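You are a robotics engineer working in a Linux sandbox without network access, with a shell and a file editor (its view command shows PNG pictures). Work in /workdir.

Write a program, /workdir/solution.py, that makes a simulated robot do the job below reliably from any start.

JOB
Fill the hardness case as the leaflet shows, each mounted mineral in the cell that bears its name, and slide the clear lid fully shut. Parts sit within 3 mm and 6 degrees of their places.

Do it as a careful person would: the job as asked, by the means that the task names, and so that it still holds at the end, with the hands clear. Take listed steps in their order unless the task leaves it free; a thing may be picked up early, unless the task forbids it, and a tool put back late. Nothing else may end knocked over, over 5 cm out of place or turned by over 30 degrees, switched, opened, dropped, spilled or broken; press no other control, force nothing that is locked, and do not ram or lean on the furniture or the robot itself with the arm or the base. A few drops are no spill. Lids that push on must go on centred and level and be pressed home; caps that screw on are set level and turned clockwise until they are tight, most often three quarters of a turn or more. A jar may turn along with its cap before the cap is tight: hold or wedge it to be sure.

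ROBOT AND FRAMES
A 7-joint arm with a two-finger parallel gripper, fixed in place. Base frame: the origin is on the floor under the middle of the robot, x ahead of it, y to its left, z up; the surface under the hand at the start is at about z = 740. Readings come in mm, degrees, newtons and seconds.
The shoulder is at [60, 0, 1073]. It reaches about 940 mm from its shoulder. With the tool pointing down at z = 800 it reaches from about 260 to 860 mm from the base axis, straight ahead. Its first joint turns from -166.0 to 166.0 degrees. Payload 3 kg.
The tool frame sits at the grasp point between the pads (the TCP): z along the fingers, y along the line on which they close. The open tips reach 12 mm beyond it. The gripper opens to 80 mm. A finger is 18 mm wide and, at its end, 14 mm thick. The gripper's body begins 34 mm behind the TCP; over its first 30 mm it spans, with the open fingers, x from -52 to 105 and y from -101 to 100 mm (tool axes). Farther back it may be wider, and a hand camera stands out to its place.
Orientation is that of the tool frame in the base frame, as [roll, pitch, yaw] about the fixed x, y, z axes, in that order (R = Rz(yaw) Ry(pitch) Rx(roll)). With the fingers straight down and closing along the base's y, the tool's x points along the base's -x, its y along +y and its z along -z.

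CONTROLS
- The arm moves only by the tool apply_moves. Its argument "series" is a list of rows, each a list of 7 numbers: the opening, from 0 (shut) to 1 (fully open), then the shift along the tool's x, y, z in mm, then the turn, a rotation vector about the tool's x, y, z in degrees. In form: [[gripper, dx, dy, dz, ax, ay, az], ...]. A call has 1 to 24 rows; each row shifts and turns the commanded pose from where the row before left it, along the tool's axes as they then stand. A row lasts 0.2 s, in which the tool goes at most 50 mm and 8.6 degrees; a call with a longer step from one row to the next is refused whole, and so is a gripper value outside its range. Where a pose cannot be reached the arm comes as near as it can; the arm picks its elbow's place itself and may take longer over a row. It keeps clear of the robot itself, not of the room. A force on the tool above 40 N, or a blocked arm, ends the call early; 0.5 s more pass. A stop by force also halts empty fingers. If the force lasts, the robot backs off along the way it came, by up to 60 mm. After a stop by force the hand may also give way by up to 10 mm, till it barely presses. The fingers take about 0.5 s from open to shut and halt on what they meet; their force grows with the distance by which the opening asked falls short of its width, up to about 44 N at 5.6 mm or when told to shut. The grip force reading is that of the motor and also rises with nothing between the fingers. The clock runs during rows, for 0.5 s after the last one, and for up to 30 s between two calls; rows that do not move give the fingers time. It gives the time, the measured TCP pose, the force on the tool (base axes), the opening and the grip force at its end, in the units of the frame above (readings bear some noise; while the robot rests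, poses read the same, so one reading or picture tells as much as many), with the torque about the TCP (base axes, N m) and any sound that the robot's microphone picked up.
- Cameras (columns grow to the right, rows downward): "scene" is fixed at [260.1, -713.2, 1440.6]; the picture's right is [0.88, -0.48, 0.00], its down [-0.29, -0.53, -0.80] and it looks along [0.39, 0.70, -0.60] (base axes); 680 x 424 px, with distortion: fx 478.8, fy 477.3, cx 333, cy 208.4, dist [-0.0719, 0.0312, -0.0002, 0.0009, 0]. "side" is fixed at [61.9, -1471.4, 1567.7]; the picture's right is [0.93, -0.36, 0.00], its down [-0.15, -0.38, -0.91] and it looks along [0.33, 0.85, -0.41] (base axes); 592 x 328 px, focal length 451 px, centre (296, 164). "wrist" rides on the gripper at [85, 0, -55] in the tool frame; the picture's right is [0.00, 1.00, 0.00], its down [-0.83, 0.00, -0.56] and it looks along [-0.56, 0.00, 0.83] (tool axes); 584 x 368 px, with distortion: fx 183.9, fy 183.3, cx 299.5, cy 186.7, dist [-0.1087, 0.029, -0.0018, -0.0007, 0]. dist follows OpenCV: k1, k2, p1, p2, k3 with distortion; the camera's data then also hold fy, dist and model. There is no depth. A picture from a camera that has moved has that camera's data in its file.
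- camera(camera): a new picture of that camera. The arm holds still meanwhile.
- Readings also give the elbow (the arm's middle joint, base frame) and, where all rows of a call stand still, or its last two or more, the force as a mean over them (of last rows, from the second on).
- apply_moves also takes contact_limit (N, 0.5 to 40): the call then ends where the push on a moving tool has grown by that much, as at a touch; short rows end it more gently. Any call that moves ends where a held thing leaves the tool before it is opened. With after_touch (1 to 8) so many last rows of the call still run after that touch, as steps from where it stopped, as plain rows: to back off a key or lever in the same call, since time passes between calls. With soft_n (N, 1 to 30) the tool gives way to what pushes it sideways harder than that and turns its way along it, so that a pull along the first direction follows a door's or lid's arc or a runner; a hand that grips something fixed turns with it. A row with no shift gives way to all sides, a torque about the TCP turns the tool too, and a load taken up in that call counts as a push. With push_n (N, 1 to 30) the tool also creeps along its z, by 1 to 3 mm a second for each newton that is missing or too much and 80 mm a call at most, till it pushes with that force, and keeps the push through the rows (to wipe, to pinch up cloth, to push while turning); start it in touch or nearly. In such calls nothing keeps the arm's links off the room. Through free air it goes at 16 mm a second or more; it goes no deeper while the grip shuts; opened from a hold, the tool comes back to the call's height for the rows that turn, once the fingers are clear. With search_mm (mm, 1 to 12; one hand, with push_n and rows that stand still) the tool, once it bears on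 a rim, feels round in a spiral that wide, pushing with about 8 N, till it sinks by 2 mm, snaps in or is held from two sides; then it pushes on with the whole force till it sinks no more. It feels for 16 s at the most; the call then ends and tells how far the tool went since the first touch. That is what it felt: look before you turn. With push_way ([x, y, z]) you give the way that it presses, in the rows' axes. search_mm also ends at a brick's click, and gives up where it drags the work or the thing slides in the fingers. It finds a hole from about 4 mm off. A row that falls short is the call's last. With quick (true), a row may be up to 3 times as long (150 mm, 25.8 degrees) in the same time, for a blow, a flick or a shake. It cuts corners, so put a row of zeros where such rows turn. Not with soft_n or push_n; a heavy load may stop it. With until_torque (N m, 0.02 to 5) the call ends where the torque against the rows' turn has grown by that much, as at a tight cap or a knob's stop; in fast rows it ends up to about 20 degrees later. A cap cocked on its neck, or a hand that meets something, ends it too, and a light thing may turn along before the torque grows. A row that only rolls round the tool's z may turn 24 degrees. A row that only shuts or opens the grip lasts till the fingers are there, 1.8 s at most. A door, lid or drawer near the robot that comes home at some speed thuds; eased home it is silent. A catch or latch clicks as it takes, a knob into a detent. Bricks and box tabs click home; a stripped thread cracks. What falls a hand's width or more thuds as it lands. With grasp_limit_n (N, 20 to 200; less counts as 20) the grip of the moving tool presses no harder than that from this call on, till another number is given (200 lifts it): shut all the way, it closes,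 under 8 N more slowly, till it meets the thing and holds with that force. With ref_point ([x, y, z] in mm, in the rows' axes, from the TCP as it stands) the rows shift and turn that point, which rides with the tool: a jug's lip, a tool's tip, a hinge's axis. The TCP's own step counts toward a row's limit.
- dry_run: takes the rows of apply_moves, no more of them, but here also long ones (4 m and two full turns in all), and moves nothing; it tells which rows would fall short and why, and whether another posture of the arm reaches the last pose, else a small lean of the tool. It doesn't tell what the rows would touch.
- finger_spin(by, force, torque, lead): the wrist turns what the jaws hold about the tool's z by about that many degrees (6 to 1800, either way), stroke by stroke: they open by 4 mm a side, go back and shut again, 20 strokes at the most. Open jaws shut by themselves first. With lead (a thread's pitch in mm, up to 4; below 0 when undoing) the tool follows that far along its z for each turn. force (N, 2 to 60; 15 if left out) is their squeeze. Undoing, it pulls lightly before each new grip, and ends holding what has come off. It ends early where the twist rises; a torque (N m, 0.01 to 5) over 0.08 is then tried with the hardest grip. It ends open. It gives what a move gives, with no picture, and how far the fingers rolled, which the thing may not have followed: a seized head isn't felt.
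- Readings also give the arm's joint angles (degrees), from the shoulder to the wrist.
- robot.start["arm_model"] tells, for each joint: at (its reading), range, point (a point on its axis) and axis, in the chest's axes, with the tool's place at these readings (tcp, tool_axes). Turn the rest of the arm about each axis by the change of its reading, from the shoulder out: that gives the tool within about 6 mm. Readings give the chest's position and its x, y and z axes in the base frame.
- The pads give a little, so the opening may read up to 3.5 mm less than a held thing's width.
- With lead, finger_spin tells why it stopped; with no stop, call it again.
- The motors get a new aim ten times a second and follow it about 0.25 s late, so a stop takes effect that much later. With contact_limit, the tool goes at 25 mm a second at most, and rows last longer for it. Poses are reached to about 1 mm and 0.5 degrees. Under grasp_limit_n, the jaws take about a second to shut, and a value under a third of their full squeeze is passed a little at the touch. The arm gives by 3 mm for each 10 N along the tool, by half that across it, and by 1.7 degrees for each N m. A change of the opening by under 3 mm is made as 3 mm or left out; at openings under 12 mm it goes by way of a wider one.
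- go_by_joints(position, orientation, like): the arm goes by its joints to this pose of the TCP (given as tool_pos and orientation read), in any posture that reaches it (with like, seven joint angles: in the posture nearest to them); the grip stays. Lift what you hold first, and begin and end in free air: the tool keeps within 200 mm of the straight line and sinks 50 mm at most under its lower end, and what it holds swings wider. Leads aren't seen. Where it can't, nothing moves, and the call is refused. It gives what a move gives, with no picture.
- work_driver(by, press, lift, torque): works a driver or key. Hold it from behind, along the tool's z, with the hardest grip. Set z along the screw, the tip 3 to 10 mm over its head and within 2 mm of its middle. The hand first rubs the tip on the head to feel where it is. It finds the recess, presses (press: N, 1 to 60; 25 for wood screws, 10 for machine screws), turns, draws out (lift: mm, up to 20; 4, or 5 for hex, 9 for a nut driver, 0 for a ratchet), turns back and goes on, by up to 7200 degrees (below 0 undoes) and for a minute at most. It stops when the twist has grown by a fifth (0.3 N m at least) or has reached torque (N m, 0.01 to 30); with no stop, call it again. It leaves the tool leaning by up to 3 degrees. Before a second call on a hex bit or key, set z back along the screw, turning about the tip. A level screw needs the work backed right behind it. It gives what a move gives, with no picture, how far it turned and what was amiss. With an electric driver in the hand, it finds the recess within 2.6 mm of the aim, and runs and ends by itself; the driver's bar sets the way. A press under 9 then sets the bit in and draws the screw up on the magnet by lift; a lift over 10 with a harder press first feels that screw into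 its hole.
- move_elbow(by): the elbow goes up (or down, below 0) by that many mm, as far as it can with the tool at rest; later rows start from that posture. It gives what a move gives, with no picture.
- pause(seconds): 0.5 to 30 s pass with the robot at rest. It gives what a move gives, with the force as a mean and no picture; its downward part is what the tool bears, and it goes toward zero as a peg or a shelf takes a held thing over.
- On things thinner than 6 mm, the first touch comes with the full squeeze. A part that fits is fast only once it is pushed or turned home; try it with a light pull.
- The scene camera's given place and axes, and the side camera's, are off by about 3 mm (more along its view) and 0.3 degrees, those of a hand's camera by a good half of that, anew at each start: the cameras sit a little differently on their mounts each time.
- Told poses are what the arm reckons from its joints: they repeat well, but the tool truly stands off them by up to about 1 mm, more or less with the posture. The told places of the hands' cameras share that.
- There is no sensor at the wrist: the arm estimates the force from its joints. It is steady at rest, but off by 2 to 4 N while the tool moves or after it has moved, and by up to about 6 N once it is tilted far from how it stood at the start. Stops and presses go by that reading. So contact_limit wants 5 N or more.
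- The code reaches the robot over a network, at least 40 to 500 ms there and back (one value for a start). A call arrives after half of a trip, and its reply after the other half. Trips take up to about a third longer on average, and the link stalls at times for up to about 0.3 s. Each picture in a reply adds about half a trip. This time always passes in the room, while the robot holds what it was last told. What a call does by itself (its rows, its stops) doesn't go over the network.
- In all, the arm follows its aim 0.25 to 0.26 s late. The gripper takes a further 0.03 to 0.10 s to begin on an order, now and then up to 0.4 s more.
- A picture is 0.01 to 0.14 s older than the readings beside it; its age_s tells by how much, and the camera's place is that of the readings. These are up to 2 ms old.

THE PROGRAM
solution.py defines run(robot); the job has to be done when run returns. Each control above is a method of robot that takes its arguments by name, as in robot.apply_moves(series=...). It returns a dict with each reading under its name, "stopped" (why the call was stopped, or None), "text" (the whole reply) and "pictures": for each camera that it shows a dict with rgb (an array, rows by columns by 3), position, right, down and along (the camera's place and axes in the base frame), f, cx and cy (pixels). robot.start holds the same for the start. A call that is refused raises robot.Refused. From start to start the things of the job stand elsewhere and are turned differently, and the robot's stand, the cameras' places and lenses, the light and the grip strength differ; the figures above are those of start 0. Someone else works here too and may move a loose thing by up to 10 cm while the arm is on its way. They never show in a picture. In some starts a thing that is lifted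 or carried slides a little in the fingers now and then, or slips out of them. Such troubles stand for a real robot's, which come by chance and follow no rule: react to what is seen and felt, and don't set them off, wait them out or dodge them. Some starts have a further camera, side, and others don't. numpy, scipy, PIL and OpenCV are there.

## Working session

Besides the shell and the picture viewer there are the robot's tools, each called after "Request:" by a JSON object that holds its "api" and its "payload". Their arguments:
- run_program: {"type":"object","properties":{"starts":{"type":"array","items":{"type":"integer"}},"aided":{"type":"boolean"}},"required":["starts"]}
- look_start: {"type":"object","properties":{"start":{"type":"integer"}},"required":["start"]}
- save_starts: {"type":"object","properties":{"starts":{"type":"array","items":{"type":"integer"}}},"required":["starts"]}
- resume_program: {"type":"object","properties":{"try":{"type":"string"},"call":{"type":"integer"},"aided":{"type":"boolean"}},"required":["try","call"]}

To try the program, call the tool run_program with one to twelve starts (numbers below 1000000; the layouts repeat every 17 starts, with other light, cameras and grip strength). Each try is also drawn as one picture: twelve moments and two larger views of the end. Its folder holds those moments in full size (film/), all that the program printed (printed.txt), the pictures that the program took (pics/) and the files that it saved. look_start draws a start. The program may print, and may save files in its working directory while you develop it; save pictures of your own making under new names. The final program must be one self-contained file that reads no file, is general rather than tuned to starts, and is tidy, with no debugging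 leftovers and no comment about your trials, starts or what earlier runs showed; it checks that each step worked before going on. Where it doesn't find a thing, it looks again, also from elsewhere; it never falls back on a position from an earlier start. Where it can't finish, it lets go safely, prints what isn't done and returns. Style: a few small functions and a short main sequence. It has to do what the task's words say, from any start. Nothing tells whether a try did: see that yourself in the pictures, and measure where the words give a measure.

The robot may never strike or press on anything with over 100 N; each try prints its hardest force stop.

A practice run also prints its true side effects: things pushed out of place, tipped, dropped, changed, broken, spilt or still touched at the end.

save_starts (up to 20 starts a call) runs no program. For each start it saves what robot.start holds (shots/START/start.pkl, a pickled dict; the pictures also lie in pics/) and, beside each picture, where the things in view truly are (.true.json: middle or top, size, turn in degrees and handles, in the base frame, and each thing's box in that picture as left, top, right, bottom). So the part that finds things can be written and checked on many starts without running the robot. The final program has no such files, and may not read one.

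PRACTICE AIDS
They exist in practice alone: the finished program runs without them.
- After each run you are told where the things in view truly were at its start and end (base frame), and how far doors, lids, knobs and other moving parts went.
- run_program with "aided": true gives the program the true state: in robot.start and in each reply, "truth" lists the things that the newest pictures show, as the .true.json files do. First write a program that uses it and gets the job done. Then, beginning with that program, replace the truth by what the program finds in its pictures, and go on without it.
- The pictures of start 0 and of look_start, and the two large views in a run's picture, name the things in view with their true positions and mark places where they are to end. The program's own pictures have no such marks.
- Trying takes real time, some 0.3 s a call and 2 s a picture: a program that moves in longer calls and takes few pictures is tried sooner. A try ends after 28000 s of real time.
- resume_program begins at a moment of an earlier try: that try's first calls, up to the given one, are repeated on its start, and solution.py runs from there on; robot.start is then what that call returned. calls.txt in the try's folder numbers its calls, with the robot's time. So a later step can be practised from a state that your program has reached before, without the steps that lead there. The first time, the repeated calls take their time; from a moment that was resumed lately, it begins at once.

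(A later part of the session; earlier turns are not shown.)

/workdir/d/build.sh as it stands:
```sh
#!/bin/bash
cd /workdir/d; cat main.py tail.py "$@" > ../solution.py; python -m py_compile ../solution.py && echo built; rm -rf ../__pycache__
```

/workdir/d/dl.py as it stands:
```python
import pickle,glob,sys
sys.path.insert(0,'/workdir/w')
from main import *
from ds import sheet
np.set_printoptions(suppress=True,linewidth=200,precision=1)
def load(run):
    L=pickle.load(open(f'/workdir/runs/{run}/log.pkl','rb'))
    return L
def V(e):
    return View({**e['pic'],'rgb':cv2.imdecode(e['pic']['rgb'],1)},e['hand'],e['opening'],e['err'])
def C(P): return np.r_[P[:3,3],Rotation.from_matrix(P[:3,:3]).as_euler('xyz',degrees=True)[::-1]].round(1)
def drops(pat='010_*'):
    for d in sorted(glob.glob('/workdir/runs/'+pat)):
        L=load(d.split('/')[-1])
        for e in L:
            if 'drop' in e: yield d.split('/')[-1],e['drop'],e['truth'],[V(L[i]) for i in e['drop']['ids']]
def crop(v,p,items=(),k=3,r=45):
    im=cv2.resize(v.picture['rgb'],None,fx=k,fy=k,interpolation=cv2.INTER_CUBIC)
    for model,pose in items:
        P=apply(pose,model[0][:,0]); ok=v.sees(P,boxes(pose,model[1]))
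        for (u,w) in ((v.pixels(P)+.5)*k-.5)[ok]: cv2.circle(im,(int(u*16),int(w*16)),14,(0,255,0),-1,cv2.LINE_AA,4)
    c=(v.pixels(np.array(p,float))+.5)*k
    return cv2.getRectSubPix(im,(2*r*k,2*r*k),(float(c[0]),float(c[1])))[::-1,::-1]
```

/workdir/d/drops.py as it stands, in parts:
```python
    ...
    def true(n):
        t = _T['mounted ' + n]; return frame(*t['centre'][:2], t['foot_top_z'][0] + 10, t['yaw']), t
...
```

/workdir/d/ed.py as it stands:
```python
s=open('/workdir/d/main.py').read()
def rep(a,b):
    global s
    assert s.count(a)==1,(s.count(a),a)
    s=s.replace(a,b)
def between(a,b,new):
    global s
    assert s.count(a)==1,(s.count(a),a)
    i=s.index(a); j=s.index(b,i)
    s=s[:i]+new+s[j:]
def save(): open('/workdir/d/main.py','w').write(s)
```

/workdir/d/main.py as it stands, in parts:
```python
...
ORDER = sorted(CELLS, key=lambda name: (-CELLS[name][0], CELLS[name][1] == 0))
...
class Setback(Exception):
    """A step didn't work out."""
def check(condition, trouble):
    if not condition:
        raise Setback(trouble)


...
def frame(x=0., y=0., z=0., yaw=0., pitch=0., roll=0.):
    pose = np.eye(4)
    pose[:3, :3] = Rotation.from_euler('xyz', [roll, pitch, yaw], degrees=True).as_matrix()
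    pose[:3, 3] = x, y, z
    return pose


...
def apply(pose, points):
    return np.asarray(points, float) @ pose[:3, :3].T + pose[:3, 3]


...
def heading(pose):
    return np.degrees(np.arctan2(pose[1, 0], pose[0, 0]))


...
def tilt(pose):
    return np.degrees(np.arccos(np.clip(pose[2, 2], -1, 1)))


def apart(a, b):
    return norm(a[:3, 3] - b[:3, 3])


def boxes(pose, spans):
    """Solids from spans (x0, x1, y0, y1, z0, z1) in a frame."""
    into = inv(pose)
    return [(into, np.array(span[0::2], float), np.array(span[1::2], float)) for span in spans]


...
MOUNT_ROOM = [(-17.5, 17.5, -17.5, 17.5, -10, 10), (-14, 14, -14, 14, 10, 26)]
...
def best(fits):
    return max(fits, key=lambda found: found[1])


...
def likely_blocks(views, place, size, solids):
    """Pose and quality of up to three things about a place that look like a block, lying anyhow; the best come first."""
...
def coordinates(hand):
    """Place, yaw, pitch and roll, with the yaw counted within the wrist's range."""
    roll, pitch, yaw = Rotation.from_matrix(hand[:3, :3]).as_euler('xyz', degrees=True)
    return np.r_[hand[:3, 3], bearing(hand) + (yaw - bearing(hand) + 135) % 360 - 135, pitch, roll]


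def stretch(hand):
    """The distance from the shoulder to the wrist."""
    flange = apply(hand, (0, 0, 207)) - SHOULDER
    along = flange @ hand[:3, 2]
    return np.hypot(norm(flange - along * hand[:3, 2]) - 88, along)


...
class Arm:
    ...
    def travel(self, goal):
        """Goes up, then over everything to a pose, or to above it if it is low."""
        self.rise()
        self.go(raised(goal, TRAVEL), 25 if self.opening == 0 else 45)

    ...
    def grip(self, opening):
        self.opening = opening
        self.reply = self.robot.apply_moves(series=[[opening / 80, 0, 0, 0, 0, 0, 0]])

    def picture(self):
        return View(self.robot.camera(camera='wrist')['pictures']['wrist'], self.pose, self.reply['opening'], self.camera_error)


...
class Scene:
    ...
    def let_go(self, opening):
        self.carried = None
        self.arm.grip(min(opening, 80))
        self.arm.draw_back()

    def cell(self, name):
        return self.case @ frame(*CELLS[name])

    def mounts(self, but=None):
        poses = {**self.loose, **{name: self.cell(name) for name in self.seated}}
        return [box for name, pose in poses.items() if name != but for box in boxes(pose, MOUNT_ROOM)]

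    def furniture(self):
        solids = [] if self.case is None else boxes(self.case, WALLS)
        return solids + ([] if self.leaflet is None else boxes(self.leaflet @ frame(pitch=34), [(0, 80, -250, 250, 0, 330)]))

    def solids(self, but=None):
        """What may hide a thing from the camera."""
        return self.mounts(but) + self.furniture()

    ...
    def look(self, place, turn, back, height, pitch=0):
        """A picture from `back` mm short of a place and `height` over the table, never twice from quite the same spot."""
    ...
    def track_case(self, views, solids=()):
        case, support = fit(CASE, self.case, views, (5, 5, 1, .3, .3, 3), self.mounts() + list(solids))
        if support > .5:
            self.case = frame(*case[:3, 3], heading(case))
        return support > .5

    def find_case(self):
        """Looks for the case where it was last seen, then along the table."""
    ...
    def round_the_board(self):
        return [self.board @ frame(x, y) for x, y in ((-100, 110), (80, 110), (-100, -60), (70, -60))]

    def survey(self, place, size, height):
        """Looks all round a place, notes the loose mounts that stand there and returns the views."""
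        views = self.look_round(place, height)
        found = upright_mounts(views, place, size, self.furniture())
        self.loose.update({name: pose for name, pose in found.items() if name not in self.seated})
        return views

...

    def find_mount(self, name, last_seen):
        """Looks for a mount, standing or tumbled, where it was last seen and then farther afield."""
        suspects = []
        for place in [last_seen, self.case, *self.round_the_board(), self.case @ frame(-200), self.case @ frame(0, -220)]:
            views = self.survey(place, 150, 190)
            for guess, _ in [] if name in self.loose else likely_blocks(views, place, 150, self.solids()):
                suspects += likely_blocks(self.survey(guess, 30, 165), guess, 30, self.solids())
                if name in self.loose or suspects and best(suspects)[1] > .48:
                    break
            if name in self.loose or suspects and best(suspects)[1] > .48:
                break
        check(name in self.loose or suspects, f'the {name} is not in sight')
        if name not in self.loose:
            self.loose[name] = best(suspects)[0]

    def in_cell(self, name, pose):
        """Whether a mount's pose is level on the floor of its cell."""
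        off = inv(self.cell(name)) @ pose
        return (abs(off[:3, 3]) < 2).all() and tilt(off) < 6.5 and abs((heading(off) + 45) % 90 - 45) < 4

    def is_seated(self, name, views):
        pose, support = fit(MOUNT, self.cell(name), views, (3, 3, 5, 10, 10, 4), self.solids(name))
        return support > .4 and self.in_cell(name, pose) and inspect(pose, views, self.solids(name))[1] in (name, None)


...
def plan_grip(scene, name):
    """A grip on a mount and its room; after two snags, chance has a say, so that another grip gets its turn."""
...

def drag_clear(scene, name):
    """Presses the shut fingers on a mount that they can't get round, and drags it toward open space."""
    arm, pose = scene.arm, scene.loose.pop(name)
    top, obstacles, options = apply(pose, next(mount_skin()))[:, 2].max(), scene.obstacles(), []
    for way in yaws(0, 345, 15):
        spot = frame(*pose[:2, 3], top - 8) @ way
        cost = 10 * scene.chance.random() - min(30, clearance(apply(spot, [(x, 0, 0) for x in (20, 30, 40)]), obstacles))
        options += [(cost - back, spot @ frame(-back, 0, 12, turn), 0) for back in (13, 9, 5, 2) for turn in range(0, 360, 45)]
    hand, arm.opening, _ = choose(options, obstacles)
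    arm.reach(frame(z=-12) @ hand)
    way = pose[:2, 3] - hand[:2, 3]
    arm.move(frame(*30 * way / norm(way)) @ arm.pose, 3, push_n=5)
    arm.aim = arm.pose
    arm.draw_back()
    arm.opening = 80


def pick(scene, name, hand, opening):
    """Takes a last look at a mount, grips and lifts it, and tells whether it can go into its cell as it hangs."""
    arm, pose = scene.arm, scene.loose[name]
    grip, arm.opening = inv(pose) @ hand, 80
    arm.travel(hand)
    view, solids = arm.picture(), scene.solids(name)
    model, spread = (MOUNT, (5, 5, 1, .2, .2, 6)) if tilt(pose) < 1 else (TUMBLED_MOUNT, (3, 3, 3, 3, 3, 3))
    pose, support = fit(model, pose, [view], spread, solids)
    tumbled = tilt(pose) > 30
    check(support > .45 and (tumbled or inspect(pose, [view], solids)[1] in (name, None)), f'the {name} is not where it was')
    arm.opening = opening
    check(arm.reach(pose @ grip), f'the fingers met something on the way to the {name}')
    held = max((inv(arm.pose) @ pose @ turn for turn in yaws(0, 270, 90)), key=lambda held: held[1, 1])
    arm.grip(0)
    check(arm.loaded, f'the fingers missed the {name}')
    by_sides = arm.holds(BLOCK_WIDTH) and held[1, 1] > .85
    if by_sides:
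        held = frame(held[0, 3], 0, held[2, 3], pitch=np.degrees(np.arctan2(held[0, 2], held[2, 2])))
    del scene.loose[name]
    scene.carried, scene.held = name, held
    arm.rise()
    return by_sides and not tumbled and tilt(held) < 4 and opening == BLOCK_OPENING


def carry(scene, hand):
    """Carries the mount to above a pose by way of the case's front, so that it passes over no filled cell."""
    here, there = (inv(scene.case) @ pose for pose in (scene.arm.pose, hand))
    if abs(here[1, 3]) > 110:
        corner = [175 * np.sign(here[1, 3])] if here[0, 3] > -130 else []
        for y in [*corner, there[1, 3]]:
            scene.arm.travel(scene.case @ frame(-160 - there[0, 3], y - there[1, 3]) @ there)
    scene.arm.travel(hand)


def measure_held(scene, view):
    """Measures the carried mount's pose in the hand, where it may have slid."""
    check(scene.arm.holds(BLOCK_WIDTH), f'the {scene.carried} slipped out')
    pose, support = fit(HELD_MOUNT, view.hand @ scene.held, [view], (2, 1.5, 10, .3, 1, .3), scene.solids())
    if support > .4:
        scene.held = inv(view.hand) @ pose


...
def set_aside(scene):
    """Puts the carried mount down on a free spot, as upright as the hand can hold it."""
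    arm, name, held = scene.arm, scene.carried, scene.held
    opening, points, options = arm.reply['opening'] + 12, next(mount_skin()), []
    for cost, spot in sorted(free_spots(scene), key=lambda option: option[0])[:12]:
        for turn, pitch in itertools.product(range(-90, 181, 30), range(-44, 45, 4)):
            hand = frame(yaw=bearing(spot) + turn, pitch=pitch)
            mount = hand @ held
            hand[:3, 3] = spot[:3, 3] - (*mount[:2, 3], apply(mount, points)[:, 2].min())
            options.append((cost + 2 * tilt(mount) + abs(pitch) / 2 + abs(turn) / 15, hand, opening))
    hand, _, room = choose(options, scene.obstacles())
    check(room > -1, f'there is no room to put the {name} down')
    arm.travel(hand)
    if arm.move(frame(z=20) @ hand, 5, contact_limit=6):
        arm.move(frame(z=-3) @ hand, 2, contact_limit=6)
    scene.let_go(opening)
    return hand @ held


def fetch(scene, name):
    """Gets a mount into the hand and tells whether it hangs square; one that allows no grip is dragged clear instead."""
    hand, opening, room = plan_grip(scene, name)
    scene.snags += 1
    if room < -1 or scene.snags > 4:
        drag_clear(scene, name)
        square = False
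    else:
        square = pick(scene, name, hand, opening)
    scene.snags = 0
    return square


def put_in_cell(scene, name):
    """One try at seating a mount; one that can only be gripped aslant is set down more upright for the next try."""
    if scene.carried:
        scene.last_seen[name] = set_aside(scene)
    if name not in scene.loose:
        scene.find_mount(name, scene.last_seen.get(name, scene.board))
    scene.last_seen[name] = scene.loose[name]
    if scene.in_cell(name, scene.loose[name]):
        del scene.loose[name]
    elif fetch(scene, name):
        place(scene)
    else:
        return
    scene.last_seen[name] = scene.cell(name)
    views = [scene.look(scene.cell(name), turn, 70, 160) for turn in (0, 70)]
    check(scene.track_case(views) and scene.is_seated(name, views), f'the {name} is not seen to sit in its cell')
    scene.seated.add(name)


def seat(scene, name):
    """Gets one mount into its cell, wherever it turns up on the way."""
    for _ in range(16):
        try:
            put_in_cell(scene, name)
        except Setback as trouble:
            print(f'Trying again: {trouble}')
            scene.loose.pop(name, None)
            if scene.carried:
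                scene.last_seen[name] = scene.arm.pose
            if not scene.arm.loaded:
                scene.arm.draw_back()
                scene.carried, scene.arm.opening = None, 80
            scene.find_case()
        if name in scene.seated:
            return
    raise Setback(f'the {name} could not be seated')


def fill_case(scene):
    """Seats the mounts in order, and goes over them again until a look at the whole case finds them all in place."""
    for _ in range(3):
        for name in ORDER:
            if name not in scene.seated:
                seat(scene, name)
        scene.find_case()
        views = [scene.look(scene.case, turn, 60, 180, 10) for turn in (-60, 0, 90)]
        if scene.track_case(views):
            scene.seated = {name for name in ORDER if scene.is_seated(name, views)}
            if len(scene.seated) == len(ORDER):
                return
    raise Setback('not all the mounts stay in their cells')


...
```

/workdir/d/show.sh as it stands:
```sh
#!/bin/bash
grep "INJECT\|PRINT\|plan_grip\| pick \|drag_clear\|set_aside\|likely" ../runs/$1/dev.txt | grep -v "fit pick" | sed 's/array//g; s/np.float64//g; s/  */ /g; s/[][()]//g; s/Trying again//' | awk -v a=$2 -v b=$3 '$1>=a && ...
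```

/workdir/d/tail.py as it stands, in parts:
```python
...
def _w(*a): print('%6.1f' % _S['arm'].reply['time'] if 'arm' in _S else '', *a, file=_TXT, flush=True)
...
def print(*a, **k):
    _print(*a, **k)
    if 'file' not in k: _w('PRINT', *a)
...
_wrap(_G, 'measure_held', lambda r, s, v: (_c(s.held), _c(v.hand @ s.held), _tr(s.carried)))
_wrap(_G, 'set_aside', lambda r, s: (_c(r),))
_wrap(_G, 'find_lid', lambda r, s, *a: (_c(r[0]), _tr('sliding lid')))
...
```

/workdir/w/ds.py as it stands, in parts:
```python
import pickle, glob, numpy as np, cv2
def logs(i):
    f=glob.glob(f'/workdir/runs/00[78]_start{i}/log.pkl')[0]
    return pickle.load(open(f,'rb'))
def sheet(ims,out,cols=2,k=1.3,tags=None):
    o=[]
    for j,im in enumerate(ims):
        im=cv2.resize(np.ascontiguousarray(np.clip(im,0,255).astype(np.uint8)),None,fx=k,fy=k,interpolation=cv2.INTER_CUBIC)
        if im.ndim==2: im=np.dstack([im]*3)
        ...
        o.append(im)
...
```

```bash
cd /workdir/d; cat > e4.py <<'E'
from ed import *
import ed
between("def drag_clear","def pick(","")
between("def carry(scene","def measure_held",'''def carry(scene, hand):
    """Carries the mount to above a pose by way of the case's front, so that it passes over no filled cell."""
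    x, y = (inv(scene.case) @ scene.arm.pose)[:2, 3]
    if abs(y) > 110:
        for aside in (175 * np.sign(y), 0) if x > -130 else (0,):
            scene.arm.travel(frame(*apply(scene.case, (-160, aside, 0)), *coordinates(hand)[3:]))
    scene.arm.travel(hand)


''')
between("def fetch(scene","def seat(scene",'''def fetch(scene, name):
    """Lifts a mount, or else the seated neighbour that wedges it in, and tells whether the mount is ready for its cell."""
    hand, opening, room = plan_grip(scene, name)
    neighbours = [other for other in scene.seated if apart(scene.cell(other), scene.loose[name]) < 55]
    if neighbours and (room < 0 or scene.snags > 3):
        neighbour = min(neighbours, key=lambda other: apart(scene.cell(other), scene.loose[name]))
        scene.seated.remove(neighbour)
        scene.loose[neighbour], scene.snags = scene.cell(neighbour), 0
        pick(scene, neighbour, *plan_grip(scene, neighbour))
        del scene.loose[name]
        return False
    return pick(scene, name, hand, opening, room)


def put_in_cell(scene, name):
    """One try at seating a mount; what can't go straight in is set aside, as upright as may be, for the next try."""
    if name not in scene.loose:
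        scene.find_mount(name)
    scene.last_seen[name] = scene.loose[name]
    if scene.in_cell(name, scene.loose[name]):
        del scene.loose[name]
    elif fetch(scene, name):
        place(scene)
    else:
        return
    scene.last_seen[name] = scene.cell(name)
    views = [scene.look(scene.cell(name), turn, 70, 160) for turn in (0, 70)]
    check(scene.track_case(views) and scene.is_seated(name, views), f'the {name} is not seen to sit in its cell')
    scene.seated.add(name)


''')
rep('''        try:
            put_in_cell(scene, name)
''','''        try:
            if scene.carried:
                set_aside(scene)
            put_in_cell(scene, name)
''')
rep('''            if scene.carried:
                scene.last_seen[name] = scene.arm.pose
''','''            if scene.carried:
                scene.last_seen[scene.carried] = scene.arm.pose
''')
rep('''    scene.let_go(opening)
    return hand @ held
''','''    scene.last_seen[name] = hand @ held
    scene.let_go(opening)
''')
rep("def pick(scene, name, hand, opening):","def pick(scene, name, hand, opening, room):")
rep('''    grip, arm.opening = inv(pose) @ hand, 80
''','''    scene.snags += 1
    check(room > -3, f'the fingers have no room at the {name}')
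    grip, arm.opening = inv(pose) @ hand, 80
''')
rep("    scene.carried, scene.held = name, held\n","    scene.carried, scene.held, scene.snags = name, held, 0\n")
between("    def find_mount(self","    def in_cell",'''    def find_mount(self, name):
        """Looks for a mount, standing or tumbled, where it was last seen and then farther afield, ever less choosy."""
        places = [self.last_seen.get(name, self.board), self.case, *self.round_the_board(), self.case @ frame(-200), self.case @ frame(0, -220)]
        suspects = [(None, 0)]
        for place, enough in zip(places, np.linspace(.48, .33, len(places))):
            views = self.survey(place, 150, 190)
            for guess, _ in [] if name in self.loose else likely_blocks(views, place, 150, self.solids()):
                if name not in self.loose and best(suspects)[1] < enough:
                    suspects += likely_blocks(self.survey(guess, 30, 165), guess, 30, self.solids())
            if name in self.loose or best(suspects)[1] >= enough:
                self.loose.setdefault(name, best(suspects)[0])
                return
        raise Setback(f'the {name} is not in sight')

''')
rep('''        for name in ORDER:
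            if name not in scene.seated:
                seat(scene, name)
''','''        for _ in range(2 * len(ORDER)):
            if missing := [name for name in ORDER if name not in scene.seated]:
                seat(scene, missing[0])
''')
save()
E
python e4.py; sed -i "s/_wrap(_G, 'set_aside', lambda r, s: (_c(r),))/_wrap(_G, 'set_aside', lambda r, s: (_c(s.arm.pose),))/" tail.py; sed -n '/^def fetch/,/^# ---.*the lid/p' main.py
```

```text
def fetch(scene, name):
    """Lifts a mount, or else the seated neighbour that wedges it in, and tells whether the mount is ready for its cell."""
    hand, opening, room = plan_grip(scene, name)
    neighbours = [other for other in scene.seated if apart(scene.cell(other), scene.loose[name]) < 55]
    if neighbours and (room < 0 or scene.snags > 3):
        neighbour = min(neighbours, key=lambda other: apart(scene.cell(other), scene.loose[name]))
        scene.seated.remove(neighbour)
        scene.loose[neighbour], scene.snags = scene.cell(neighbour), 0
        pick(scene, neighbour, *plan_grip(scene, neighbour))
        del scene.loose[name]
        return False
    return pick(scene, name, hand, opening, room)


def put_in_cell(scene, name):
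    """One try at seating a mount; what can't go straight in is set aside, as upright as may be, for the next try."""
    if name not in scene.loose:
        scene.find_mount(name)
    scene.last_seen[name] = scene.loose[name]
    if scene.in_cell(name, scene.loose[name]):
        del scene.loose[name]
    elif fetch(scene, name):
        place(scene)
    else:
        return
    scene.last_seen[name] = scene.cell(name)
    views = [scene.look(scene.cell(name), turn, 70, 160) for turn in (0, 70)]
    check(scene.track_case(views) and scene.is_seated(name, views), f'the {name} is not seen to sit in its cell')
    scene.seated.add(name)


def seat(scene, name):
    """Gets one mount into its cell, wherever it turns up on the way."""
    for _ in range(16):
        try:
            if scene.carried:
                set_aside(scene)
            put_in_cell(scene, name)
        except Setback as trouble:
            print(f'Trying again: {trouble}')
            scene.loose.pop(name, None)
            if scene.carried:
                scene.last_seen[scene.carried] = scene.arm.pose
            if not scene.arm.loaded:
                scene.arm.draw_back()
                scene.carried, scene.arm.opening = None, 80
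            scene.find_case()
        if name in scene.seated:
            return
    raise Setback(f'the {name} could not be seated')


def fill_case(scene):
    """Seats the mounts in order, and goes over them again until a look at the whole case finds them all in place."""
    for _ in range(3):
        for _ in range(2 * len(ORDER)):
            if missing := [name for name in ORDER if name not in scene.seated]:
                seat(scene, missing[0])
        scene.find_case()
        views = [scene.look(scene.case, turn, 60, 180, 10) for turn in (-60, 0, 90)]
        if scene.track_case(views):
            scene.seated = {name for name in ORDER if scene.is_seated(name, views)}
            if len(scene.seated) == len(ORDER):
                return
    raise Setback('not all the mounts stay in their cells')


# ---------------------------------------------------------------- the lid
```

```bash
cd /workdir/d; cat > e5.py <<'E'
from ed import *
between("    def mounts(self, but","    def furniture",'''    def poses(self, but=None):
        poses = {**self.loose, **{name: self.cell(name) for name in self.seated}}
        return {name: pose for name, pose in poses.items() if name != but}

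    def mounts(self, but=None):
        return [box for pose in self.poses(but).values() for box in boxes(pose, MOUNT_ROOM)]

''')
between("def fetch(scene","def put_in_cell",'''def fetch(scene, name):
    """Lifts a mount, or else the neighbour that wedges it in, and tells whether the mount is ready for its cell."""
    hand, opening, room = plan_grip(scene, name)
    gap, neighbour = min([(apart(pose, scene.loose[name]), other) for other, pose in scene.poses(name).items()], default=(np.inf, None))
    if gap > 55 or room > 0 and scene.snags < 4:
        return pick(scene, name, hand, opening, room)
    scene.loose[neighbour], scene.snags = scene.poses()[neighbour], 0
    scene.seated.discard(neighbour)
    pick(scene, neighbour, *plan_grip(scene, neighbour))
    del scene.loose[name]
    return False


''')
rep('''    scene.last_seen[name] = hand @ held
    scene.let_go(opening)
''','''    scene.last_seen[name] = mount = hand @ held
    if tilt(mount) < 10:
        scene.loose[name] = frame(*mount[:2, 3], apply(mount, points)[:, 2].min() + 10, heading(mount))
    scene.let_go(opening)
''')
between("def fill_case","# ---------------------------------------------------------------- the lid",'''def all_seated(scene):
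    """Looks over the whole case, and strikes off the mounts that aren't in their cells."""
    scene.find_case()
    views = [scene.look(scene.case, turn, 60, 180, 10) for turn in (-60, 0, 90)]
    if not scene.track_case(views):
        return False
    scene.seated = {name for name in ORDER if scene.is_seated(name, views)}
    return len(scene.seated) == len(ORDER)


def fill_case(scene):
    """Seats the mounts in order, until a look at the whole case finds them all in place."""
    for _ in range(3 * len(ORDER)):
        missing = [name for name in ORDER if name not in scene.seated]
        if missing:
            seat(scene, missing[0])
        elif all_seated(scene):
            return
    raise Setback('not all the mounts stay in their cells')


''')
save()
E
python e5.py
cat > inject2.py <<'E'

_rng = np.random.default_rng(); _done = set(); _place = place
def place(scene):
    arm, name = scene.arm, scene.carried
    if name not in _done and name in ('fluorite', 'apatite', 'quartz', 'corundum', 'topaz'):
        _done.add(name)
        if name == 'fluorite': p = _rng.uniform(68, 76, 2) * [1, _rng.choice([-1, 1])]
        elif name == 'apatite': p = _rng.uniform(72, 82, 2) * [-1, _rng.choice([-1, 1])]
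        else: p = np.array([_rng.uniform(-82, 40), _rng.uniform(-80, 80)])
        arm.travel(scene.case @ frame(*p, 0, _rng.uniform(-15, 15)))
        arm.grip(48); arm.robot.pause(seconds=1)
        arm.picture()
        t = _T['mounted ' + name]
        _w('INJECT', name, p, apply(inv(scene.case), t['centre']), t['tilt'])
        raise Setback('injected')
    _place(scene)
E
./build.sh inject2.py
```

```text
built
```

Request:
{"api": "run_program", "payload": {"starts": [7,2,5], "aided": true}}

```text
start 7: the program ran to its end; ended at 1164 s after 664 calls; force stops 0; side effects: none; picture: runs/018_start7/film.png
truly, at the start (base frame, mm): hardness case middle [559.0, -80.0, 771.0], turned -84.0 degrees; mounted talc middle [631.0, 94.0, 768.0], turned 37.0 degrees; mounted gypsum middle [696.0, 266.0, 766.0], turned -179.0 degrees; mounted calcite middle [566.0, 166.0, 765.0], turned -88.0 degrees; mounted fluorite middle [749.0, 170.0, 766.0], turned -83.0 degrees; mounted apatite middle [494.0, 333.0, 758.0], turned 71.0 degrees; mounted orthoclase middle [566.0, 90.0, 766.0], turned -84.0 degrees; mounted quartz middle [487.0, 151.0, 757.0], turned -128.0 degrees; mounted topaz middle [637.0, 171.0, 768.0], turned -173.0 degrees; mounted corundum middle [608.0, 337.0, 757.0], turned 94.0 degrees; sliding lid middle [695.0, -448.0, 769.0], turned -165.0 degrees; mineral board middle [644.0, 167.0, 746.0], turned -90.0 degrees
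truly, at the end (base frame, mm): hardness case middle [559.0, -79.0, 771.0], turned -84.0 degrees; mounted talc middle [610.0, -16.0, 769.0], turned -84.0 degrees; mounted gypsum middle [617.0, -73.0, 767.0], turned 96.0 degrees; mounted calcite middle [623.0, -130.0, 766.0], turned -174.0 degrees; mounted fluorite middle [553.0, -22.0, 767.0], turned 98.0 degrees; mounted apatite middle [559.0, -79.0, 768.0], turned -83.0 degrees; mounted orthoclase middle [566.0, -137.0, 767.0], turned -174.0 degrees; mounted quartz middle [496.0, -29.0, 767.0], turned 6.0 degrees; mounted topaz middle [502.0, -86.0, 769.0], turned 6.0 degrees; mounted corundum middle [509.0, -143.0, 768.0], turned -174.0 degrees; sliding lid middle [560.0, -83.0, 805.0], turned -84.0 degrees; mineral board middle [644.0, 167.0, 746.0], turned -90.0 degrees; lid board middle [624.0, -389.0, 748.0], turned -78.0 degrees; hardness case leaflet middle [919.0, -72.0, 873.0], turned -89.0 degrees
Trying again: injected
Trying again: injected
Trying again: injected
Trying again: injected
Trying again: injected
Done: all nine minerals sit in their cells and the lid is shut.

start 2: the program ran to its end; ended at 868 s after 605 calls; force stops 0; side effects: none; picture: runs/018_start2/film.png
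truly, at the start (base frame, mm): hardness case middle [751.0, -28.0, 771.0], turned -88.0 degrees; mounted talc middle [730.0, 154.0, 768.0], turned -86.0 degrees; mounted gypsum middle [825.0, 304.0, 766.0], turned -97.0 degrees; mounted calcite middle [652.0, 230.0, 765.0], turned -88.0 degrees; mounted fluorite middle [726.0, 284.0, 766.0], turned -63.0 degrees; mounted apatite middle [828.0, 380.0, 758.0], turned -122.0 degrees; mounted orthoclase middle [652.0, 154.0, 766.0], turned -84.0 degrees; mounted quartz middle [808.0, 184.0, 766.0], turned -108.0 degrees; mounted topaz middle [710.0, 226.0, 768.0], turned 6.0 degrees; mounted corundum middle [675.0, 385.0, 757.0], turned 93.0 degrees; sliding lid middle [713.0, -408.0, 767.0], turned 10.0 degrees
truly, at the end (base frame, mm): hardness case middle [800.0, -53.0, 771.0], turned -90.0 degrees; mounted talc middle [858.0, 6.0, 769.0], turned -180.0 degrees; mounted gypsum middle [825.0, 304.0, 766.0], turned -97.0 degrees; mounted calcite middle [859.0, -110.0, 766.0], turned -179.0 degrees; mounted fluorite middle [726.0, 284.0, 766.0], turned -63.0 degrees; mounted apatite middle [828.0, 380.0, 758.0], turned -122.0 degrees; mounted orthoclase middle [652.0, 154.0, 766.0], turned -84.0 degrees; mounted quartz middle [808.0, 184.0, 766.0], turned -108.0 degrees; mounted topaz middle [710.0, 226.0, 768.0], turned 6.0 degrees; mounted corundum middle [675.0, 385.0, 757.0], turned 93.0 degrees; sliding lid middle [713.0, -408.0, 767.0], turned 10.0 degrees; hardness case leaflet middle [1031.0, -44.0, 873.0], turned -89.0 degrees; lid board middle [717.0, -312.0, 748.0], turned -103.0 degrees; mineral board middle [730.0, 230.0, 746.0], turned -90.0 degrees
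Trying again: stopped in row 7: the held thing left the tool; the commanded pose is now the measured one
Trying again: the calcite does not go into its cell
Trying again: stopped in row 7: the held thing left the tool; the commanded pose is now the measured one
Trying again: a pose is out of reach
Trying again: a pose is out of reach
Trying again: stopped in row 7: the held thing left the tool; the commanded pose is now the measured one
Trying again: the calcite does not go into its cell
Trying again: the calcite does not go into its cell
Trying again: stopped in row 4: the held thing left the tool; the commanded pose is now the measured one
Trying again: the calcite does not go into its cell
Not done: stopped in row 4: the held thing left the tool; the commanded pose is now the measured one. Minerals not in their cells: gypsum, calcite, fluorite, apatite, orthoclase, quartz, topaz, corundum. The lid is not shut.

start 5: the program ran to its end; ended at 1369 s after 774 calls; force stops 0; side effects: none; picture: runs/018_start5/film.png
truly, at the start (base frame, mm): hardness case middle [667.0, -37.0, 771.0], turned -91.0 degrees; mounted talc middle [674.0, 319.0, 768.0], turned -33.0 degrees; mounted gypsum middle [734.0, 388.0, 757.0], turned 66.0 degrees; mounted calcite middle [578.0, 251.0, 765.0], turned 79.0 degrees; mounted fluorite middle [764.0, 173.0, 766.0], turned -108.0 degrees; mounted apatite middle [568.0, 378.0, 758.0], turned -114.0 degrees; mounted orthoclase middle [606.0, 144.0, 766.0], turned 31.0 degrees; mounted quartz middle [741.0, 250.0, 766.0], turned -4.0 degrees; mounted topaz middle [583.0, 306.0, 768.0], turned 21.0 degrees; mounted corundum middle [700.0, 145.0, 766.0], turned 155.0 degrees; sliding lid middle [662.0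, -378.0, 769.0], turned 153.0 degrees; mineral board middle [680.0, 230.0, 746.0], turned -90.0 degrees
truly, at the end (base frame, mm): hardness case middle [665.0, -37.0, 771.0], turned -91.0 degrees; mounted talc middle [725.0, 19.0, 769.0], turned 179.0 degrees; mounted gypsum middle [723.0, -39.0, 767.0], turned -1.0 degrees; mounted calcite middle [723.0, -96.0, 766.0], turned -1.0 degrees; mounted fluorite middle [666.0, 20.0, 767.0], turned 178.0 degrees; mounted apatite middle [665.0, -37.0, 768.0], turned -2.0 degrees; mounted orthoclase middle [665.0, -95.0, 767.0], turned 179.0 degrees; mounted quartz middle [609.0, 22.0, 767.0], turned -1.0 degrees; mounted topaz middle [608.0, -36.0, 769.0], turned -91.0 degrees; mounted corundum middle [607.0, -94.0, 768.0], turned -2.0 degrees; sliding lid middle [665.0, -41.0, 805.0], turned 89.0 degrees; hardness case leaflet middle [963.0, -61.0, 873.0], turned -84.0 degrees; mineral board middle [680.0, 230.0, 746.0], turned -90.0 degrees; lid board middle [678.0, -322.0, 748.0], turned -99.0 degrees
Trying again: the talc is not where it was
Trying again: injected
Trying again: stopped in row 14: the held thing left the tool; the commanded pose is now the measured one
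Trying again: stopped in row 20: the held thing left the tool; the commanded pose is now the measured one
Trying again: injected
Trying again: injected
Trying again: stopped in row 7: the held thing left the tool; the commanded pose is now the measured one
Trying again: stopped in row 9: the held thing left the tool; the commanded pose is now the measured one
Trying again: injected
Done: all nine minerals sit in their cells and the lid is shut.
```

```bash
cd /workdir/d; grep -v "^          \|^$" ../runs/018_start2/dev.txt | sed 's/array//g; s/np.float64//g; s/  */ /g; s/[][()]//g; s/Trying again//' | grep -n "find_case" | cut -c1-120 | head -20;  grep -v "^          \|^$" ../runs/018_start2/dev.txt | sed 's/array//g; s/np.float64//g; s/  */ /g; s/[][()]//g; s/Trying again//' | awk '$1>45 && $1<215' | cut -c1-170 | head -110
```

```text
3: 10.2 find_case 801.8 -51.8 739.7 0.3 0. 0.  801.0, -53.0, 740.0, 803.0, -90.0, 0
36: 119.3 find_case 801.2 -52.2 740. 0.2 0. 0.  801.0, -53.0, 740.0, 803.0, -90.0, 0
92: 199.3 find_case 801. -51.8 740. 0.2 0. 0.  801.0, -53.0, 740.0, 803.0, -90.0, 0
106: 214.7 find_case 801. -52.2 739.9 0.2 0. 0.  801.0, -53.0, 740.0, 803.0, -90.0, 0
131: 244.3 find_case 801.1 -52.1 740.1 0.2 0. 0.  801.0, -53.0, 740.0, 803.0, -90.0, 0
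144: 276.7 find_case 801.1 -51.9 740. 0.2 0. 0.  801.0, -53.0, 740.0, 803.0, -90.0, 0
175: 336.2 find_case 801.2 -52.3 739.9 0.2 0. 0.  801.0, -53.0, 740.0, 803.0, -90.0, 0
240: 421.8 find_case 801.1 -52. 740. 0.2 0. 0.  801.0, -53.0, 740.0, 803.0, -90.0, 0
245: 430.0 find_case 800.9 -52.2 740. 0.2 0. 0.  801.0, -53.0, 740.0, 803.0, -90.0, 0
336: 607.6 find_case 800.9 -52.1 740. 0.2 0. 0.  801.0, -53.0, 740.0, 803.0, -90.0, 0
420: 713.4 find_case 801. -52. 739.9 0.2 0. 0.  801.0, -53.0, 740.0, 803.0, -90.0, 0
425: 720.6 find_case 801.1 -52. 740.2 0.2 0. 0.  801.0, -53.0, 740.0, 803.0, -90.0, 0
 50.4 survey 
 50.4 plan_grip talc 730.4, 154.5, 771.4, 93.7, 0. , 0. ,  0., 0., 12., 90., 0., 0. open 40 room 8.5 case -69.5 206.8 19.4 3.4 0. 0.  730.0, 154.0, 749.0, 787.0, -86.0, 0
 57.1 fit pick MOUNT 16 730.2 154.6 759.4 4.3 -0. 0.  d -0.2 0.1 -0. 0. -0. 0.6 0.69
 61.4 move 36 True 730.2 154.5 799.4 94.3 -0. -0.  miss -0.4 0.5 0.3 -0.3, -0.6, -0.2
 63.5 move 37 True 730.2 154.5 771.4 94.3 -0. -0.  miss -0. -0. -0.2 -0.1, -0.6, 0.6
 66.5 pick talc True 33.1  0.1 0. -11.8 0. -0.1 0.  729.6 154.7 842.1 94.3 0.1 0.1 730.0, 154.0, 820.0, 858.0, -86.0, 0
 76.3 fit measure_held HELD_MOUNT 17 858.2 6.6 831.1 0.1 -0.2 7.2 d -0.1 0.3 -1.4 -0. 0. 0.  0.66
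 76.3 measure_held  -0. 0.3 -13.3 0. -0.1 -0.  858.2 6.6 831.1 0.1 -0.2 7.2 858.0, 5.0, 820.0, 862.0, 180.0, 7
 76.3 fit track_case CASE 17 801.1 -52.2 739.8 0.3 -0.1 0.1 d  0.2 -0.2 -0.2 0.1 -0.1 0.  0.78
 78.5 fit measure_held HELD_MOUNT 18 858.3 5.7 793.2 0.2 0.3 6.7 d -0. -0.3 -0.7 -0. 0.2 0.  0.71
 78.5 measure_held  -0. -0. -14. 0. 0.1 -0.  858.3 5.7 793.2 0.2 0.3 6.7 858.0, 4.0, 783.0, 825.0, 180.0, 7
 78.5 fit track_case CASE 18 801. -52.2 739.9 0.3 -0.2 0.1 d -0.1 0. 0.1 0.1 -0.2 -0.  0.76
 80.5 move 47 True 858.7 4.9 789.9 0.2 -0.1 7.  miss  0.2 -0.6 0.  -0.1, -0.2, -0.3
 82.2 move 48 True 858.7 4.9 783.9 0.2 -0.1 7.  miss 0.4 0.6 0.6 0.3, 1.2, 0.3
 83.7 move 49 True 858.7 4.9 779.8 0.2 -0.1 7.  miss -0.2 -0.5 -0.4 -0.1, 0.5, -0.9
 84.8 move 50 True 858.7 3. 779.3 0.2 -0.1 7.  miss -0.6 0.7 0.4 -0.6, 0.4, 0.8
 86.3 move 51 True 858.7 3.2 775.4 0.2 -0.1 7.  miss  0.1 -0.3 -0.3 0.1, 0.3, -0.7
 95.6 fit track_case CASE 19, 20 801.1 -52.2 739.8 0.2 -0.1 -0.1 d  0.1 0. -0.1 -0.1 -0.1 -0.1 0.75
 95.6 fit is_seated MOUNT 19, 20 858.2 6.5 759.9 0.3 -1.8 1.6 d -0.6 0.5 0.1 1.6 -1.8 0.1 0.62
 95.6 is_seated talc True 858.8 6.  858.0, 6.0, 750.0, 788.0, -180.0, 0
 95.6 plan_grip calcite 652.4, 230.3, 771. , 2.3, 0. , 0. ,  0., 0., 12., -0., 0., 0. open 40 room 8.1 case -147.6 283. 19.2 2.1 0. 0.  652.0, 230.0, 749.0, 782.0, -88.0,
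 98.9 fit pick MOUNT 21 652.3 230.3 759. 2.2 -0. 0.  d -0.1 0. 0. 0. -0. -0.1 0.69
 103.1 move 62 True 652.3 230.3 799. 2.2 -0. 0.  miss  0.9 0.3 -0.6 -0.2, -0.6, 0.9
 105.2 move 63 True 652.3 230.3 771. 2.2 -0. 0.  miss  0.8 0.2 -0.5 0.6, 0.2, 0.8
 108.3 pick calcite True 33.1  -0.8 0. -11.5 0. -0. 0.  652.8 230.4 841.7 2.4 -0. -0.  651.0, 230.0, 820.0, 853.0, -88.0, 0
 111.6 stop 67 stopped in row 7: the held thing left the tool; the commande 790.1, -91.3, 842.4 -1.2, 1.0, -0.4 0.0
 113.8 move 67 False  860.1 -109.1 842. 0.2 0. -4.  miss -70. 17.8 0.4 -1.2, 1.0, -0.4
 113.8 PRINT : stopped in row 7: the held thing left the tool; the commanded pose is now the measured one
 119.3 fit track_case CASE 23 801.2 -52.2 740. 0.2 -0.1 0.  d  0. -0.3 -0.1 -0. -0. -0.  0.75
 119.3 find_case 801.2 -52.2 740. 0.2 0. 0.  801.0, -53.0, 740.0, 803.0, -90.0, 0
 132.6 survey 
 132.6 plan_grip calcite  753.4, -101.1, 778.4, 67. , 0. , 0. ,  0., 0., 12., -0., 0., 0. open 40 room 6.5 case -48. -48.7 26.4 66.8 0. 0.  753.0, -102.0, 756.0, 789.0, -
 137.9 fit pick MOUNT 28  753.2 -101.2 766.4 67.1 -0. -0.  d -0.2 0.1 0. -0. -0. 0.1 0.69
 141.9 move 84 True  753.2 -101.2 806.4 67.1 -0. -0.  miss -0.5 0.3 0.5 0.0, -0.1, -0.6
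 144.0 move 85 True  753.2 -101.2 778.4 67.1 -0. -0.  miss -0.1 -0.4 -0.3 -0.6, 0.4, 0.9
 147.1 pick calcite True 33.1  0.5 0. -11.7 0. -0.1 0.   753.2 -100.8 842.1 67. 0. -0.  753.0, -101.0, 820.0, 852.0, -113.0, 0
 151.2 fit measure_held HELD_MOUNT 29  858.9 -109.2 829.8 0.3 -0. -4.  d -0.4 0.3 -1. -0. -0. 0.  0.67
 151.2 measure_held  0. 0.3 -12.6 0. -0.1 -0.   858.9 -109.2 829.8 0.3 -0. -4.  859.0, -109.0, 819.0, 854.0, -180.0, 4
 151.2 fit track_case CASE 29 800.9 -52.1 740. 0.2 -0. -0.  d -0.3 0.1 0.1 -0. -0. 0.  0.79
 153.3 fit measure_held HELD_MOUNT 30  858.1 -109.5 793. 0.3 -0.1 -4.  d -0.2 -0.1 -0.3 -0. -0. 0.  0.79
 153.3 measure_held  -0.2 0.1 -12.9 0. -0.2 -0.   858.1 -109.5 793. 0.3 -0.1 -4.  858.0, -110.0, 782.0, 817.0, -180.0, 4
 153.3 fit track_case CASE 30 801. -52.1 740.1 0.2 -0.1 0.  d  0.1 -0. 0. 0. -0.1 0.  0.79
 156.4 move 93 True  859.4 -109.4 788.1 0.2 0.2 -4.  miss -2. -0.4 0.7 0.3, -0.6, -1.0
 157.4 move 94 False  859.4 -109.4 782.1 0.2 0.2 -4.  miss -2. -0.3 6.8 0.3, -0.6, -1.1
 160.6 fit measure_held HELD_MOUNT 31  859.2 -109.1 831.2 0.3 -0. -4.  d  0.1 0.2 0.3 -0. -0.1 0.  0.68
 160.6 measure_held  -0. 0.3 -12.6 0. -0.2 -0.   859.2 -109.1 831.2 0.3 -0. -4.  859.0, -109.0, 820.0, 855.0, -180.0, 4
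 160.6 fit track_case CASE 31 800.8 -52. 740.1 0.3 -0.1 0.  d -0.2 0.1 0. 0. -0.1 0.  0.78
 162.8 fit measure_held HELD_MOUNT 32  858.5 -109.5 792.7 0.3 -0.1 -4.  d -0.2 0.1 -0.3 -0. -0. 0.  0.79
 162.8 measure_held  -0.2 0.4 -12.8 0. -0.2 -0.   858.5 -109.5 792.7 0.3 -0.1 -4.  859.0, -110.0, 782.0, 817.0, -180.0, 4
 162.8 fit track_case CASE 32 800.8 -52.1 739.9 0.3 -0.1 0.  d -0. -0.1 -0.1 0. -0.1 0.  0.79
 164.5 move 100 False  859.4 -109.7 788. 0.2 0.2 -4.  miss -1.9 0.2 6.4 -0.1, -0.6, -0.7
 167.6 fit measure_held HELD_MOUNT 33  860.3 -109.5 831.5 0.4 -0.2 -4.  d  0.2 -0.4 0.1 -0. -0.1 0.  0.67
 167.6 measure_held  -0. -0. -12.7 0. -0.3 -0.   860.3 -109.5 831.5 0.4 -0.2 -4.  860.0, -110.0, 821.0, 856.0, -180.0, 4
 167.6 fit track_case CASE 33 800.9 -52.2 740. 0.3 -0. -0.  d  0. -0.1 0. -0. -0. -0.  0.78
 169.9 fit measure_held HELD_MOUNT 34  857.7 -109.3 793.3 0.4 -0. -4.  d -0.1 0.5 -0.3 -0. -0. 0.  0.78
 169.9 measure_held  -0.1 0.5 -13. 0.1 -0.3 -0.   857.7 -109.3 793.3 0.4 -0. -4.  858.0, -110.0, 783.0, 818.0, -180.0, 4
 169.9 fit track_case CASE 34 801. -51.9 739.8 0.3 -0.1 0.  d  0.1 0.2 -0.2 0. -0.1 0.  0.79
 171.2 move 106 False  860.3 -109.5 788. 0.2 0.3 -4.  miss -2.2 0.6 18.2 0.0, -0.5, -0.9
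 174.1 fit measure_held HELD_MOUNT 35  858.3 -109.5 831.6 0.4 -0.2 -4.  d -0.1 -0.1 0.6 -0. -0.1 0.  0.69
 174.1 measure_held  -0.3 0.3 -12.4 0.1 -0.4 -0.   858.3 -109.5 831.6 0.4 -0.2 -4.  859.0, -110.0, 820.0, 855.0, -180.0, 4
 174.1 fit track_case CASE 35 800.7 -52.1 739.9 0.2 -0.1 -0.  d -0.3 -0.2 0.1 -0. -0.1 -0.  0.78
 176.3 fit measure_held HELD_MOUNT 36  856.9 -109.5 792.8 0.4 -0.2 -4.  d -0.1 -0.1 -0.5 -0. -0. 0.  0.78
 176.3 measure_held  -0.4 0.2 -12.9 0.1 -0.4 -0.   856.9 -109.5 792.8 0.4 -0.2 -4.  857.0, -110.0, 782.0, 817.0, -180.0, 4
 176.3 fit track_case CASE 36 800.9 -52. 740. 0.3 -0.1 0.  d  0.2 0.1 0.1 0. -0.1 0.  0.79
 177.8 move 112 False  858.8 -109.4 788.1 0.1 0.4 -4.  miss -2.5 0.1 11.7 -0.2, 0.3, -0.7
 180.8 fit measure_held HELD_MOUNT 37  859.6 -108.5 831.6 0.4 -0. -3.9 d  0.4 0.1 0.6 -0. -0.1 0.  0.70
 180.8 measure_held  -0. 0.4 -12.3 0.1 -0.6 -0.   859.6 -108.5 831.6 0.4 -0. -3.9 860.0, -109.0, 821.0, 856.0, -180.0, 4
 180.8 fit track_case CASE 37 800.7 -52.1 739.9 0.2 -0.1 0.  d -0.3 -0. -0.1 0. -0.1 -0.  0.78
 183.1 fit measure_held HELD_MOUNT 38  857.1 -108.8 792.6 0.4 -0. -3.9 d -0. -0.2 -0.6 -0. 0. 0.  0.78
 183.1 measure_held  -0.1 0.1 -12.9 0.1 -0.5 -0.   857.1 -108.8 792.6 0.4 -0. -3.9 857.0, -109.0, 782.0, 817.0, -180.0, 4
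 183.1 fit track_case CASE 38 800.9 -52.3 740. 0.3 -0.1 0.  d  0.2 -0.2 0.1 0. -0.1 0.  0.79
 184.4 move 118 False  859.4 -108.7 788. 0.1 0.5 -4.  miss -2. 0.7 17.7 0.2, 0.3, -1.9
 187.5 fit measure_held HELD_MOUNT 39  859.2 -110.7 830.7 -0.1 -0.1 -3.9 d -0.2 0.2 -0.1 -0. -0. -0.  0.71
 187.5 measure_held  -0.3 0.4 -12.9 0.1 -0.6 -0.   859.2 -110.7 830.7 -0.1 -0.1 -3.9 859.0, -111.0, 820.0, 855.0, 180.0, 4
 187.5 fit track_case CASE 39 800.9 -52.1 739.9 0.2 -0.1 -0.  d -0.1 0.2 -0.1 -0. -0.1 -0.  0.78
 189.8 fit measure_held HELD_MOUNT 40  856.6 -110.7 793.3 -0. -0. -3.9 d -0. -0.3 0. -0. 0. 0.  0.79
 189.8 measure_held  -0.3 0.1 -12.9 0.1 -0.5 -0.1  856.6 -110.7 793.3 -0. -0. -3.9 857.0, -111.0, 783.0, 818.0, 180.0, 4
 189.8 fit track_case CASE 40 800.9 -52.3 739.9 0.2 -0.1 0.  d  0.1 -0.2 -0. 0. -0.1 0.  0.79
 191.1 fit measure_held HELD_MOUNT 41  856.6 -110.7 793.2 -0. -0. -4.  d  0.1 -0. 0.1 -0. 0. 0.  0.79
 191.1 measure_held  -0.2 0.1 -12.9 0.1 -0.5 -0.1  856.6 -110.7 793.2 -0. -0. -4.  857.0, -111.0, 783.0, 817.0, 180.0, 4
 191.1 fit track_case CASE 41 800.9 -52.2 739.9 0.3 -0.1 0.  d -0. 0. 0. 0. -0.1 0.  0.79
 192.6 fit measure_held HELD_MOUNT 42  856.6 -110.7 793.2 -0. -0. -4.  d -0. -0. 0. -0. -0. 0. 0.77
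 192.6 measure_held  -0.3 0.1 -12.9 0.1 -0.5 -0.1  856.6 -110.7 793.2 -0. -0. -4.  857.0, -111.0, 783.0, 817.0, 180.0, 4
 192.6 fit track_case CASE 42 800.9 -52.2 739.9 0.3 -0.1 0.  d -0. -0. -0. 0. -0.1 -0.  0.79
 199.3 fit track_case CASE 44 801. -51.8 740. 0.2 -0.1 0.  d -0. 0.2 -0.5 -0. -0. -0.1 0.73
 199.3 find_case 801. -51.8 740. 0.2 0. 0.  801.0, -53.0, 740.0, 803.0, -90.0, 0
 202.4 fit measure_held HELD_MOUNT 45  859.4 -108.7 832.3 0.2 -0.1 -4.  d  0.2 0.2 0.5 -0. -0.1 0.  0.69
 202.4 measure_held  -0.1 0.3 -12.3 0.2 -0.7 -0.1  859.4 -108.7 832.3 0.2 -0.1 -4.  860.0, -109.0, 821.0, 856.0, 180.0, 4
 202.4 fit track_case CASE 45 800.7 -52.2 740. 0.2 -0. -0.  d -0.3 -0.4 -0. -0. -0. 0.  0.78
 204.9 fit measure_held HELD_MOUNT 46  857.6 -108.9 793. 0.2 -0.2 -4.  d -0.1 0.3 -0.6 -0. 0. 0.  0.78
 204.9 measure_held  -0.1 0.5 -13. 0.2 -0.7 -0.1  857.6 -108.9 793. 0.2 -0.2 -4.  858.0, -109.0, 782.0, 817.0, 180.0, 4
 204.9 fit track_case CASE 46 801. -52. 739.9 0.3 -0.1 0.  d  0.3 0.2 -0.2 0. -0.1 0.  0.78
 206.3 fit measure_held HELD_MOUNT 47  857.6 -108.9 793. 0.2 -0.2 -4.  d -0. -0.1 0. -0. 0. 0.  0.78
 206.3 measure_held  -0.1 0.5 -13. 0.2 -0.6 -0.1  857.6 -108.9 793. 0.2 -0.2 -4.  858.0, -109.0, 782.0, 817.0, 180.0, 4
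 206.3 fit track_case CASE 47 801. -52. 739.8 0.3 -0.1 0.  d -0. -0. -0.1 0. -0.1 0.  0.78
 208.1 fit measure_held HELD_MOUNT 48  857.6 -108.8 793. 0.2 -0.2 -4.  d  0. 0.1 -0. -0. 0. 0.  0.78
 208.1 measure_held  -0.1 0.5 -13. 0.2 -0.6 -0.1  857.6 -108.8 793. 0.2 -0.2 -4.  858.0, -109.0, 782.0, 817.0, 180.0, 4
 208.1 fit track_case CASE 48 801. -51.9 739.8 0.3 -0.1 0.  d -0. 0.1 0. 0. -0.1 -0.  0.78
 214.7 fit track_case CASE 50 801. -52.2 739.9 0.2 -0.1 0.1 d -0.3 -0.3 -0.2 -0.1 0. -0.1 0.71
 214.7 find_case 801. -52.2 739.9 0.2 0. 0.  801.0, -53.0, 740.0, 803.0, -90.0, 0
```

```bash
cd /workdir/d; cat > s18.py <<'E'
from dl import *
import json,re
for d in sorted(glob.glob('/workdir/runs/0[01]*')):
    run=d.split('/')[-1]
    try: L=load(run)
    except Exception: continue
    s=int(run.split('start')[1])%17
    T={t['name']:t for f in glob.glob(f'/workdir/shots/{s}/pics/*.true.json') for t in json.load(open(f))['things']}
    out=[]; done=set()
    for i,e in enumerate(L):
        for n,t in (e.get('truth') or {}).items():
            if n in T and n not in done:
                j=np.array(t['centre'])-T[n]['centre']
                if norm(j)>12:
                    done.add(n)
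                    if abs(j[2])<10.5 and norm(j)<110 and norm(e['hand'][:2,3]-t['centre'][:2])>20: out.append((i,n,j.tolist(),e.get('stack',[''])[-3:]))
    print(run,len(L),out)
for p in (frame(859.4,-109.4,788.8,0,0,-4),frame(857.4,-109.8,788.8,0,0,-4),frame(858.7,3.2,775.4,0,0,7),frame(801,-298,812)): print(stretch(p))
E
python s18.py | cut -c1-260
```

```text
007_start0 41 []Traceback (most recent call last):
  File "/workdir/d/s18.py", line 16, in <module>
    if abs(j[2])<10.5 and norm(j)<110 and norm(e['hand'][:2,3]-t['centre'][:2])>20: out.append((i,n,j.tolist(),e.get('stack',[''])[-3:]))
                                               ~^^^^^^^^
KeyError: 'hand'
```

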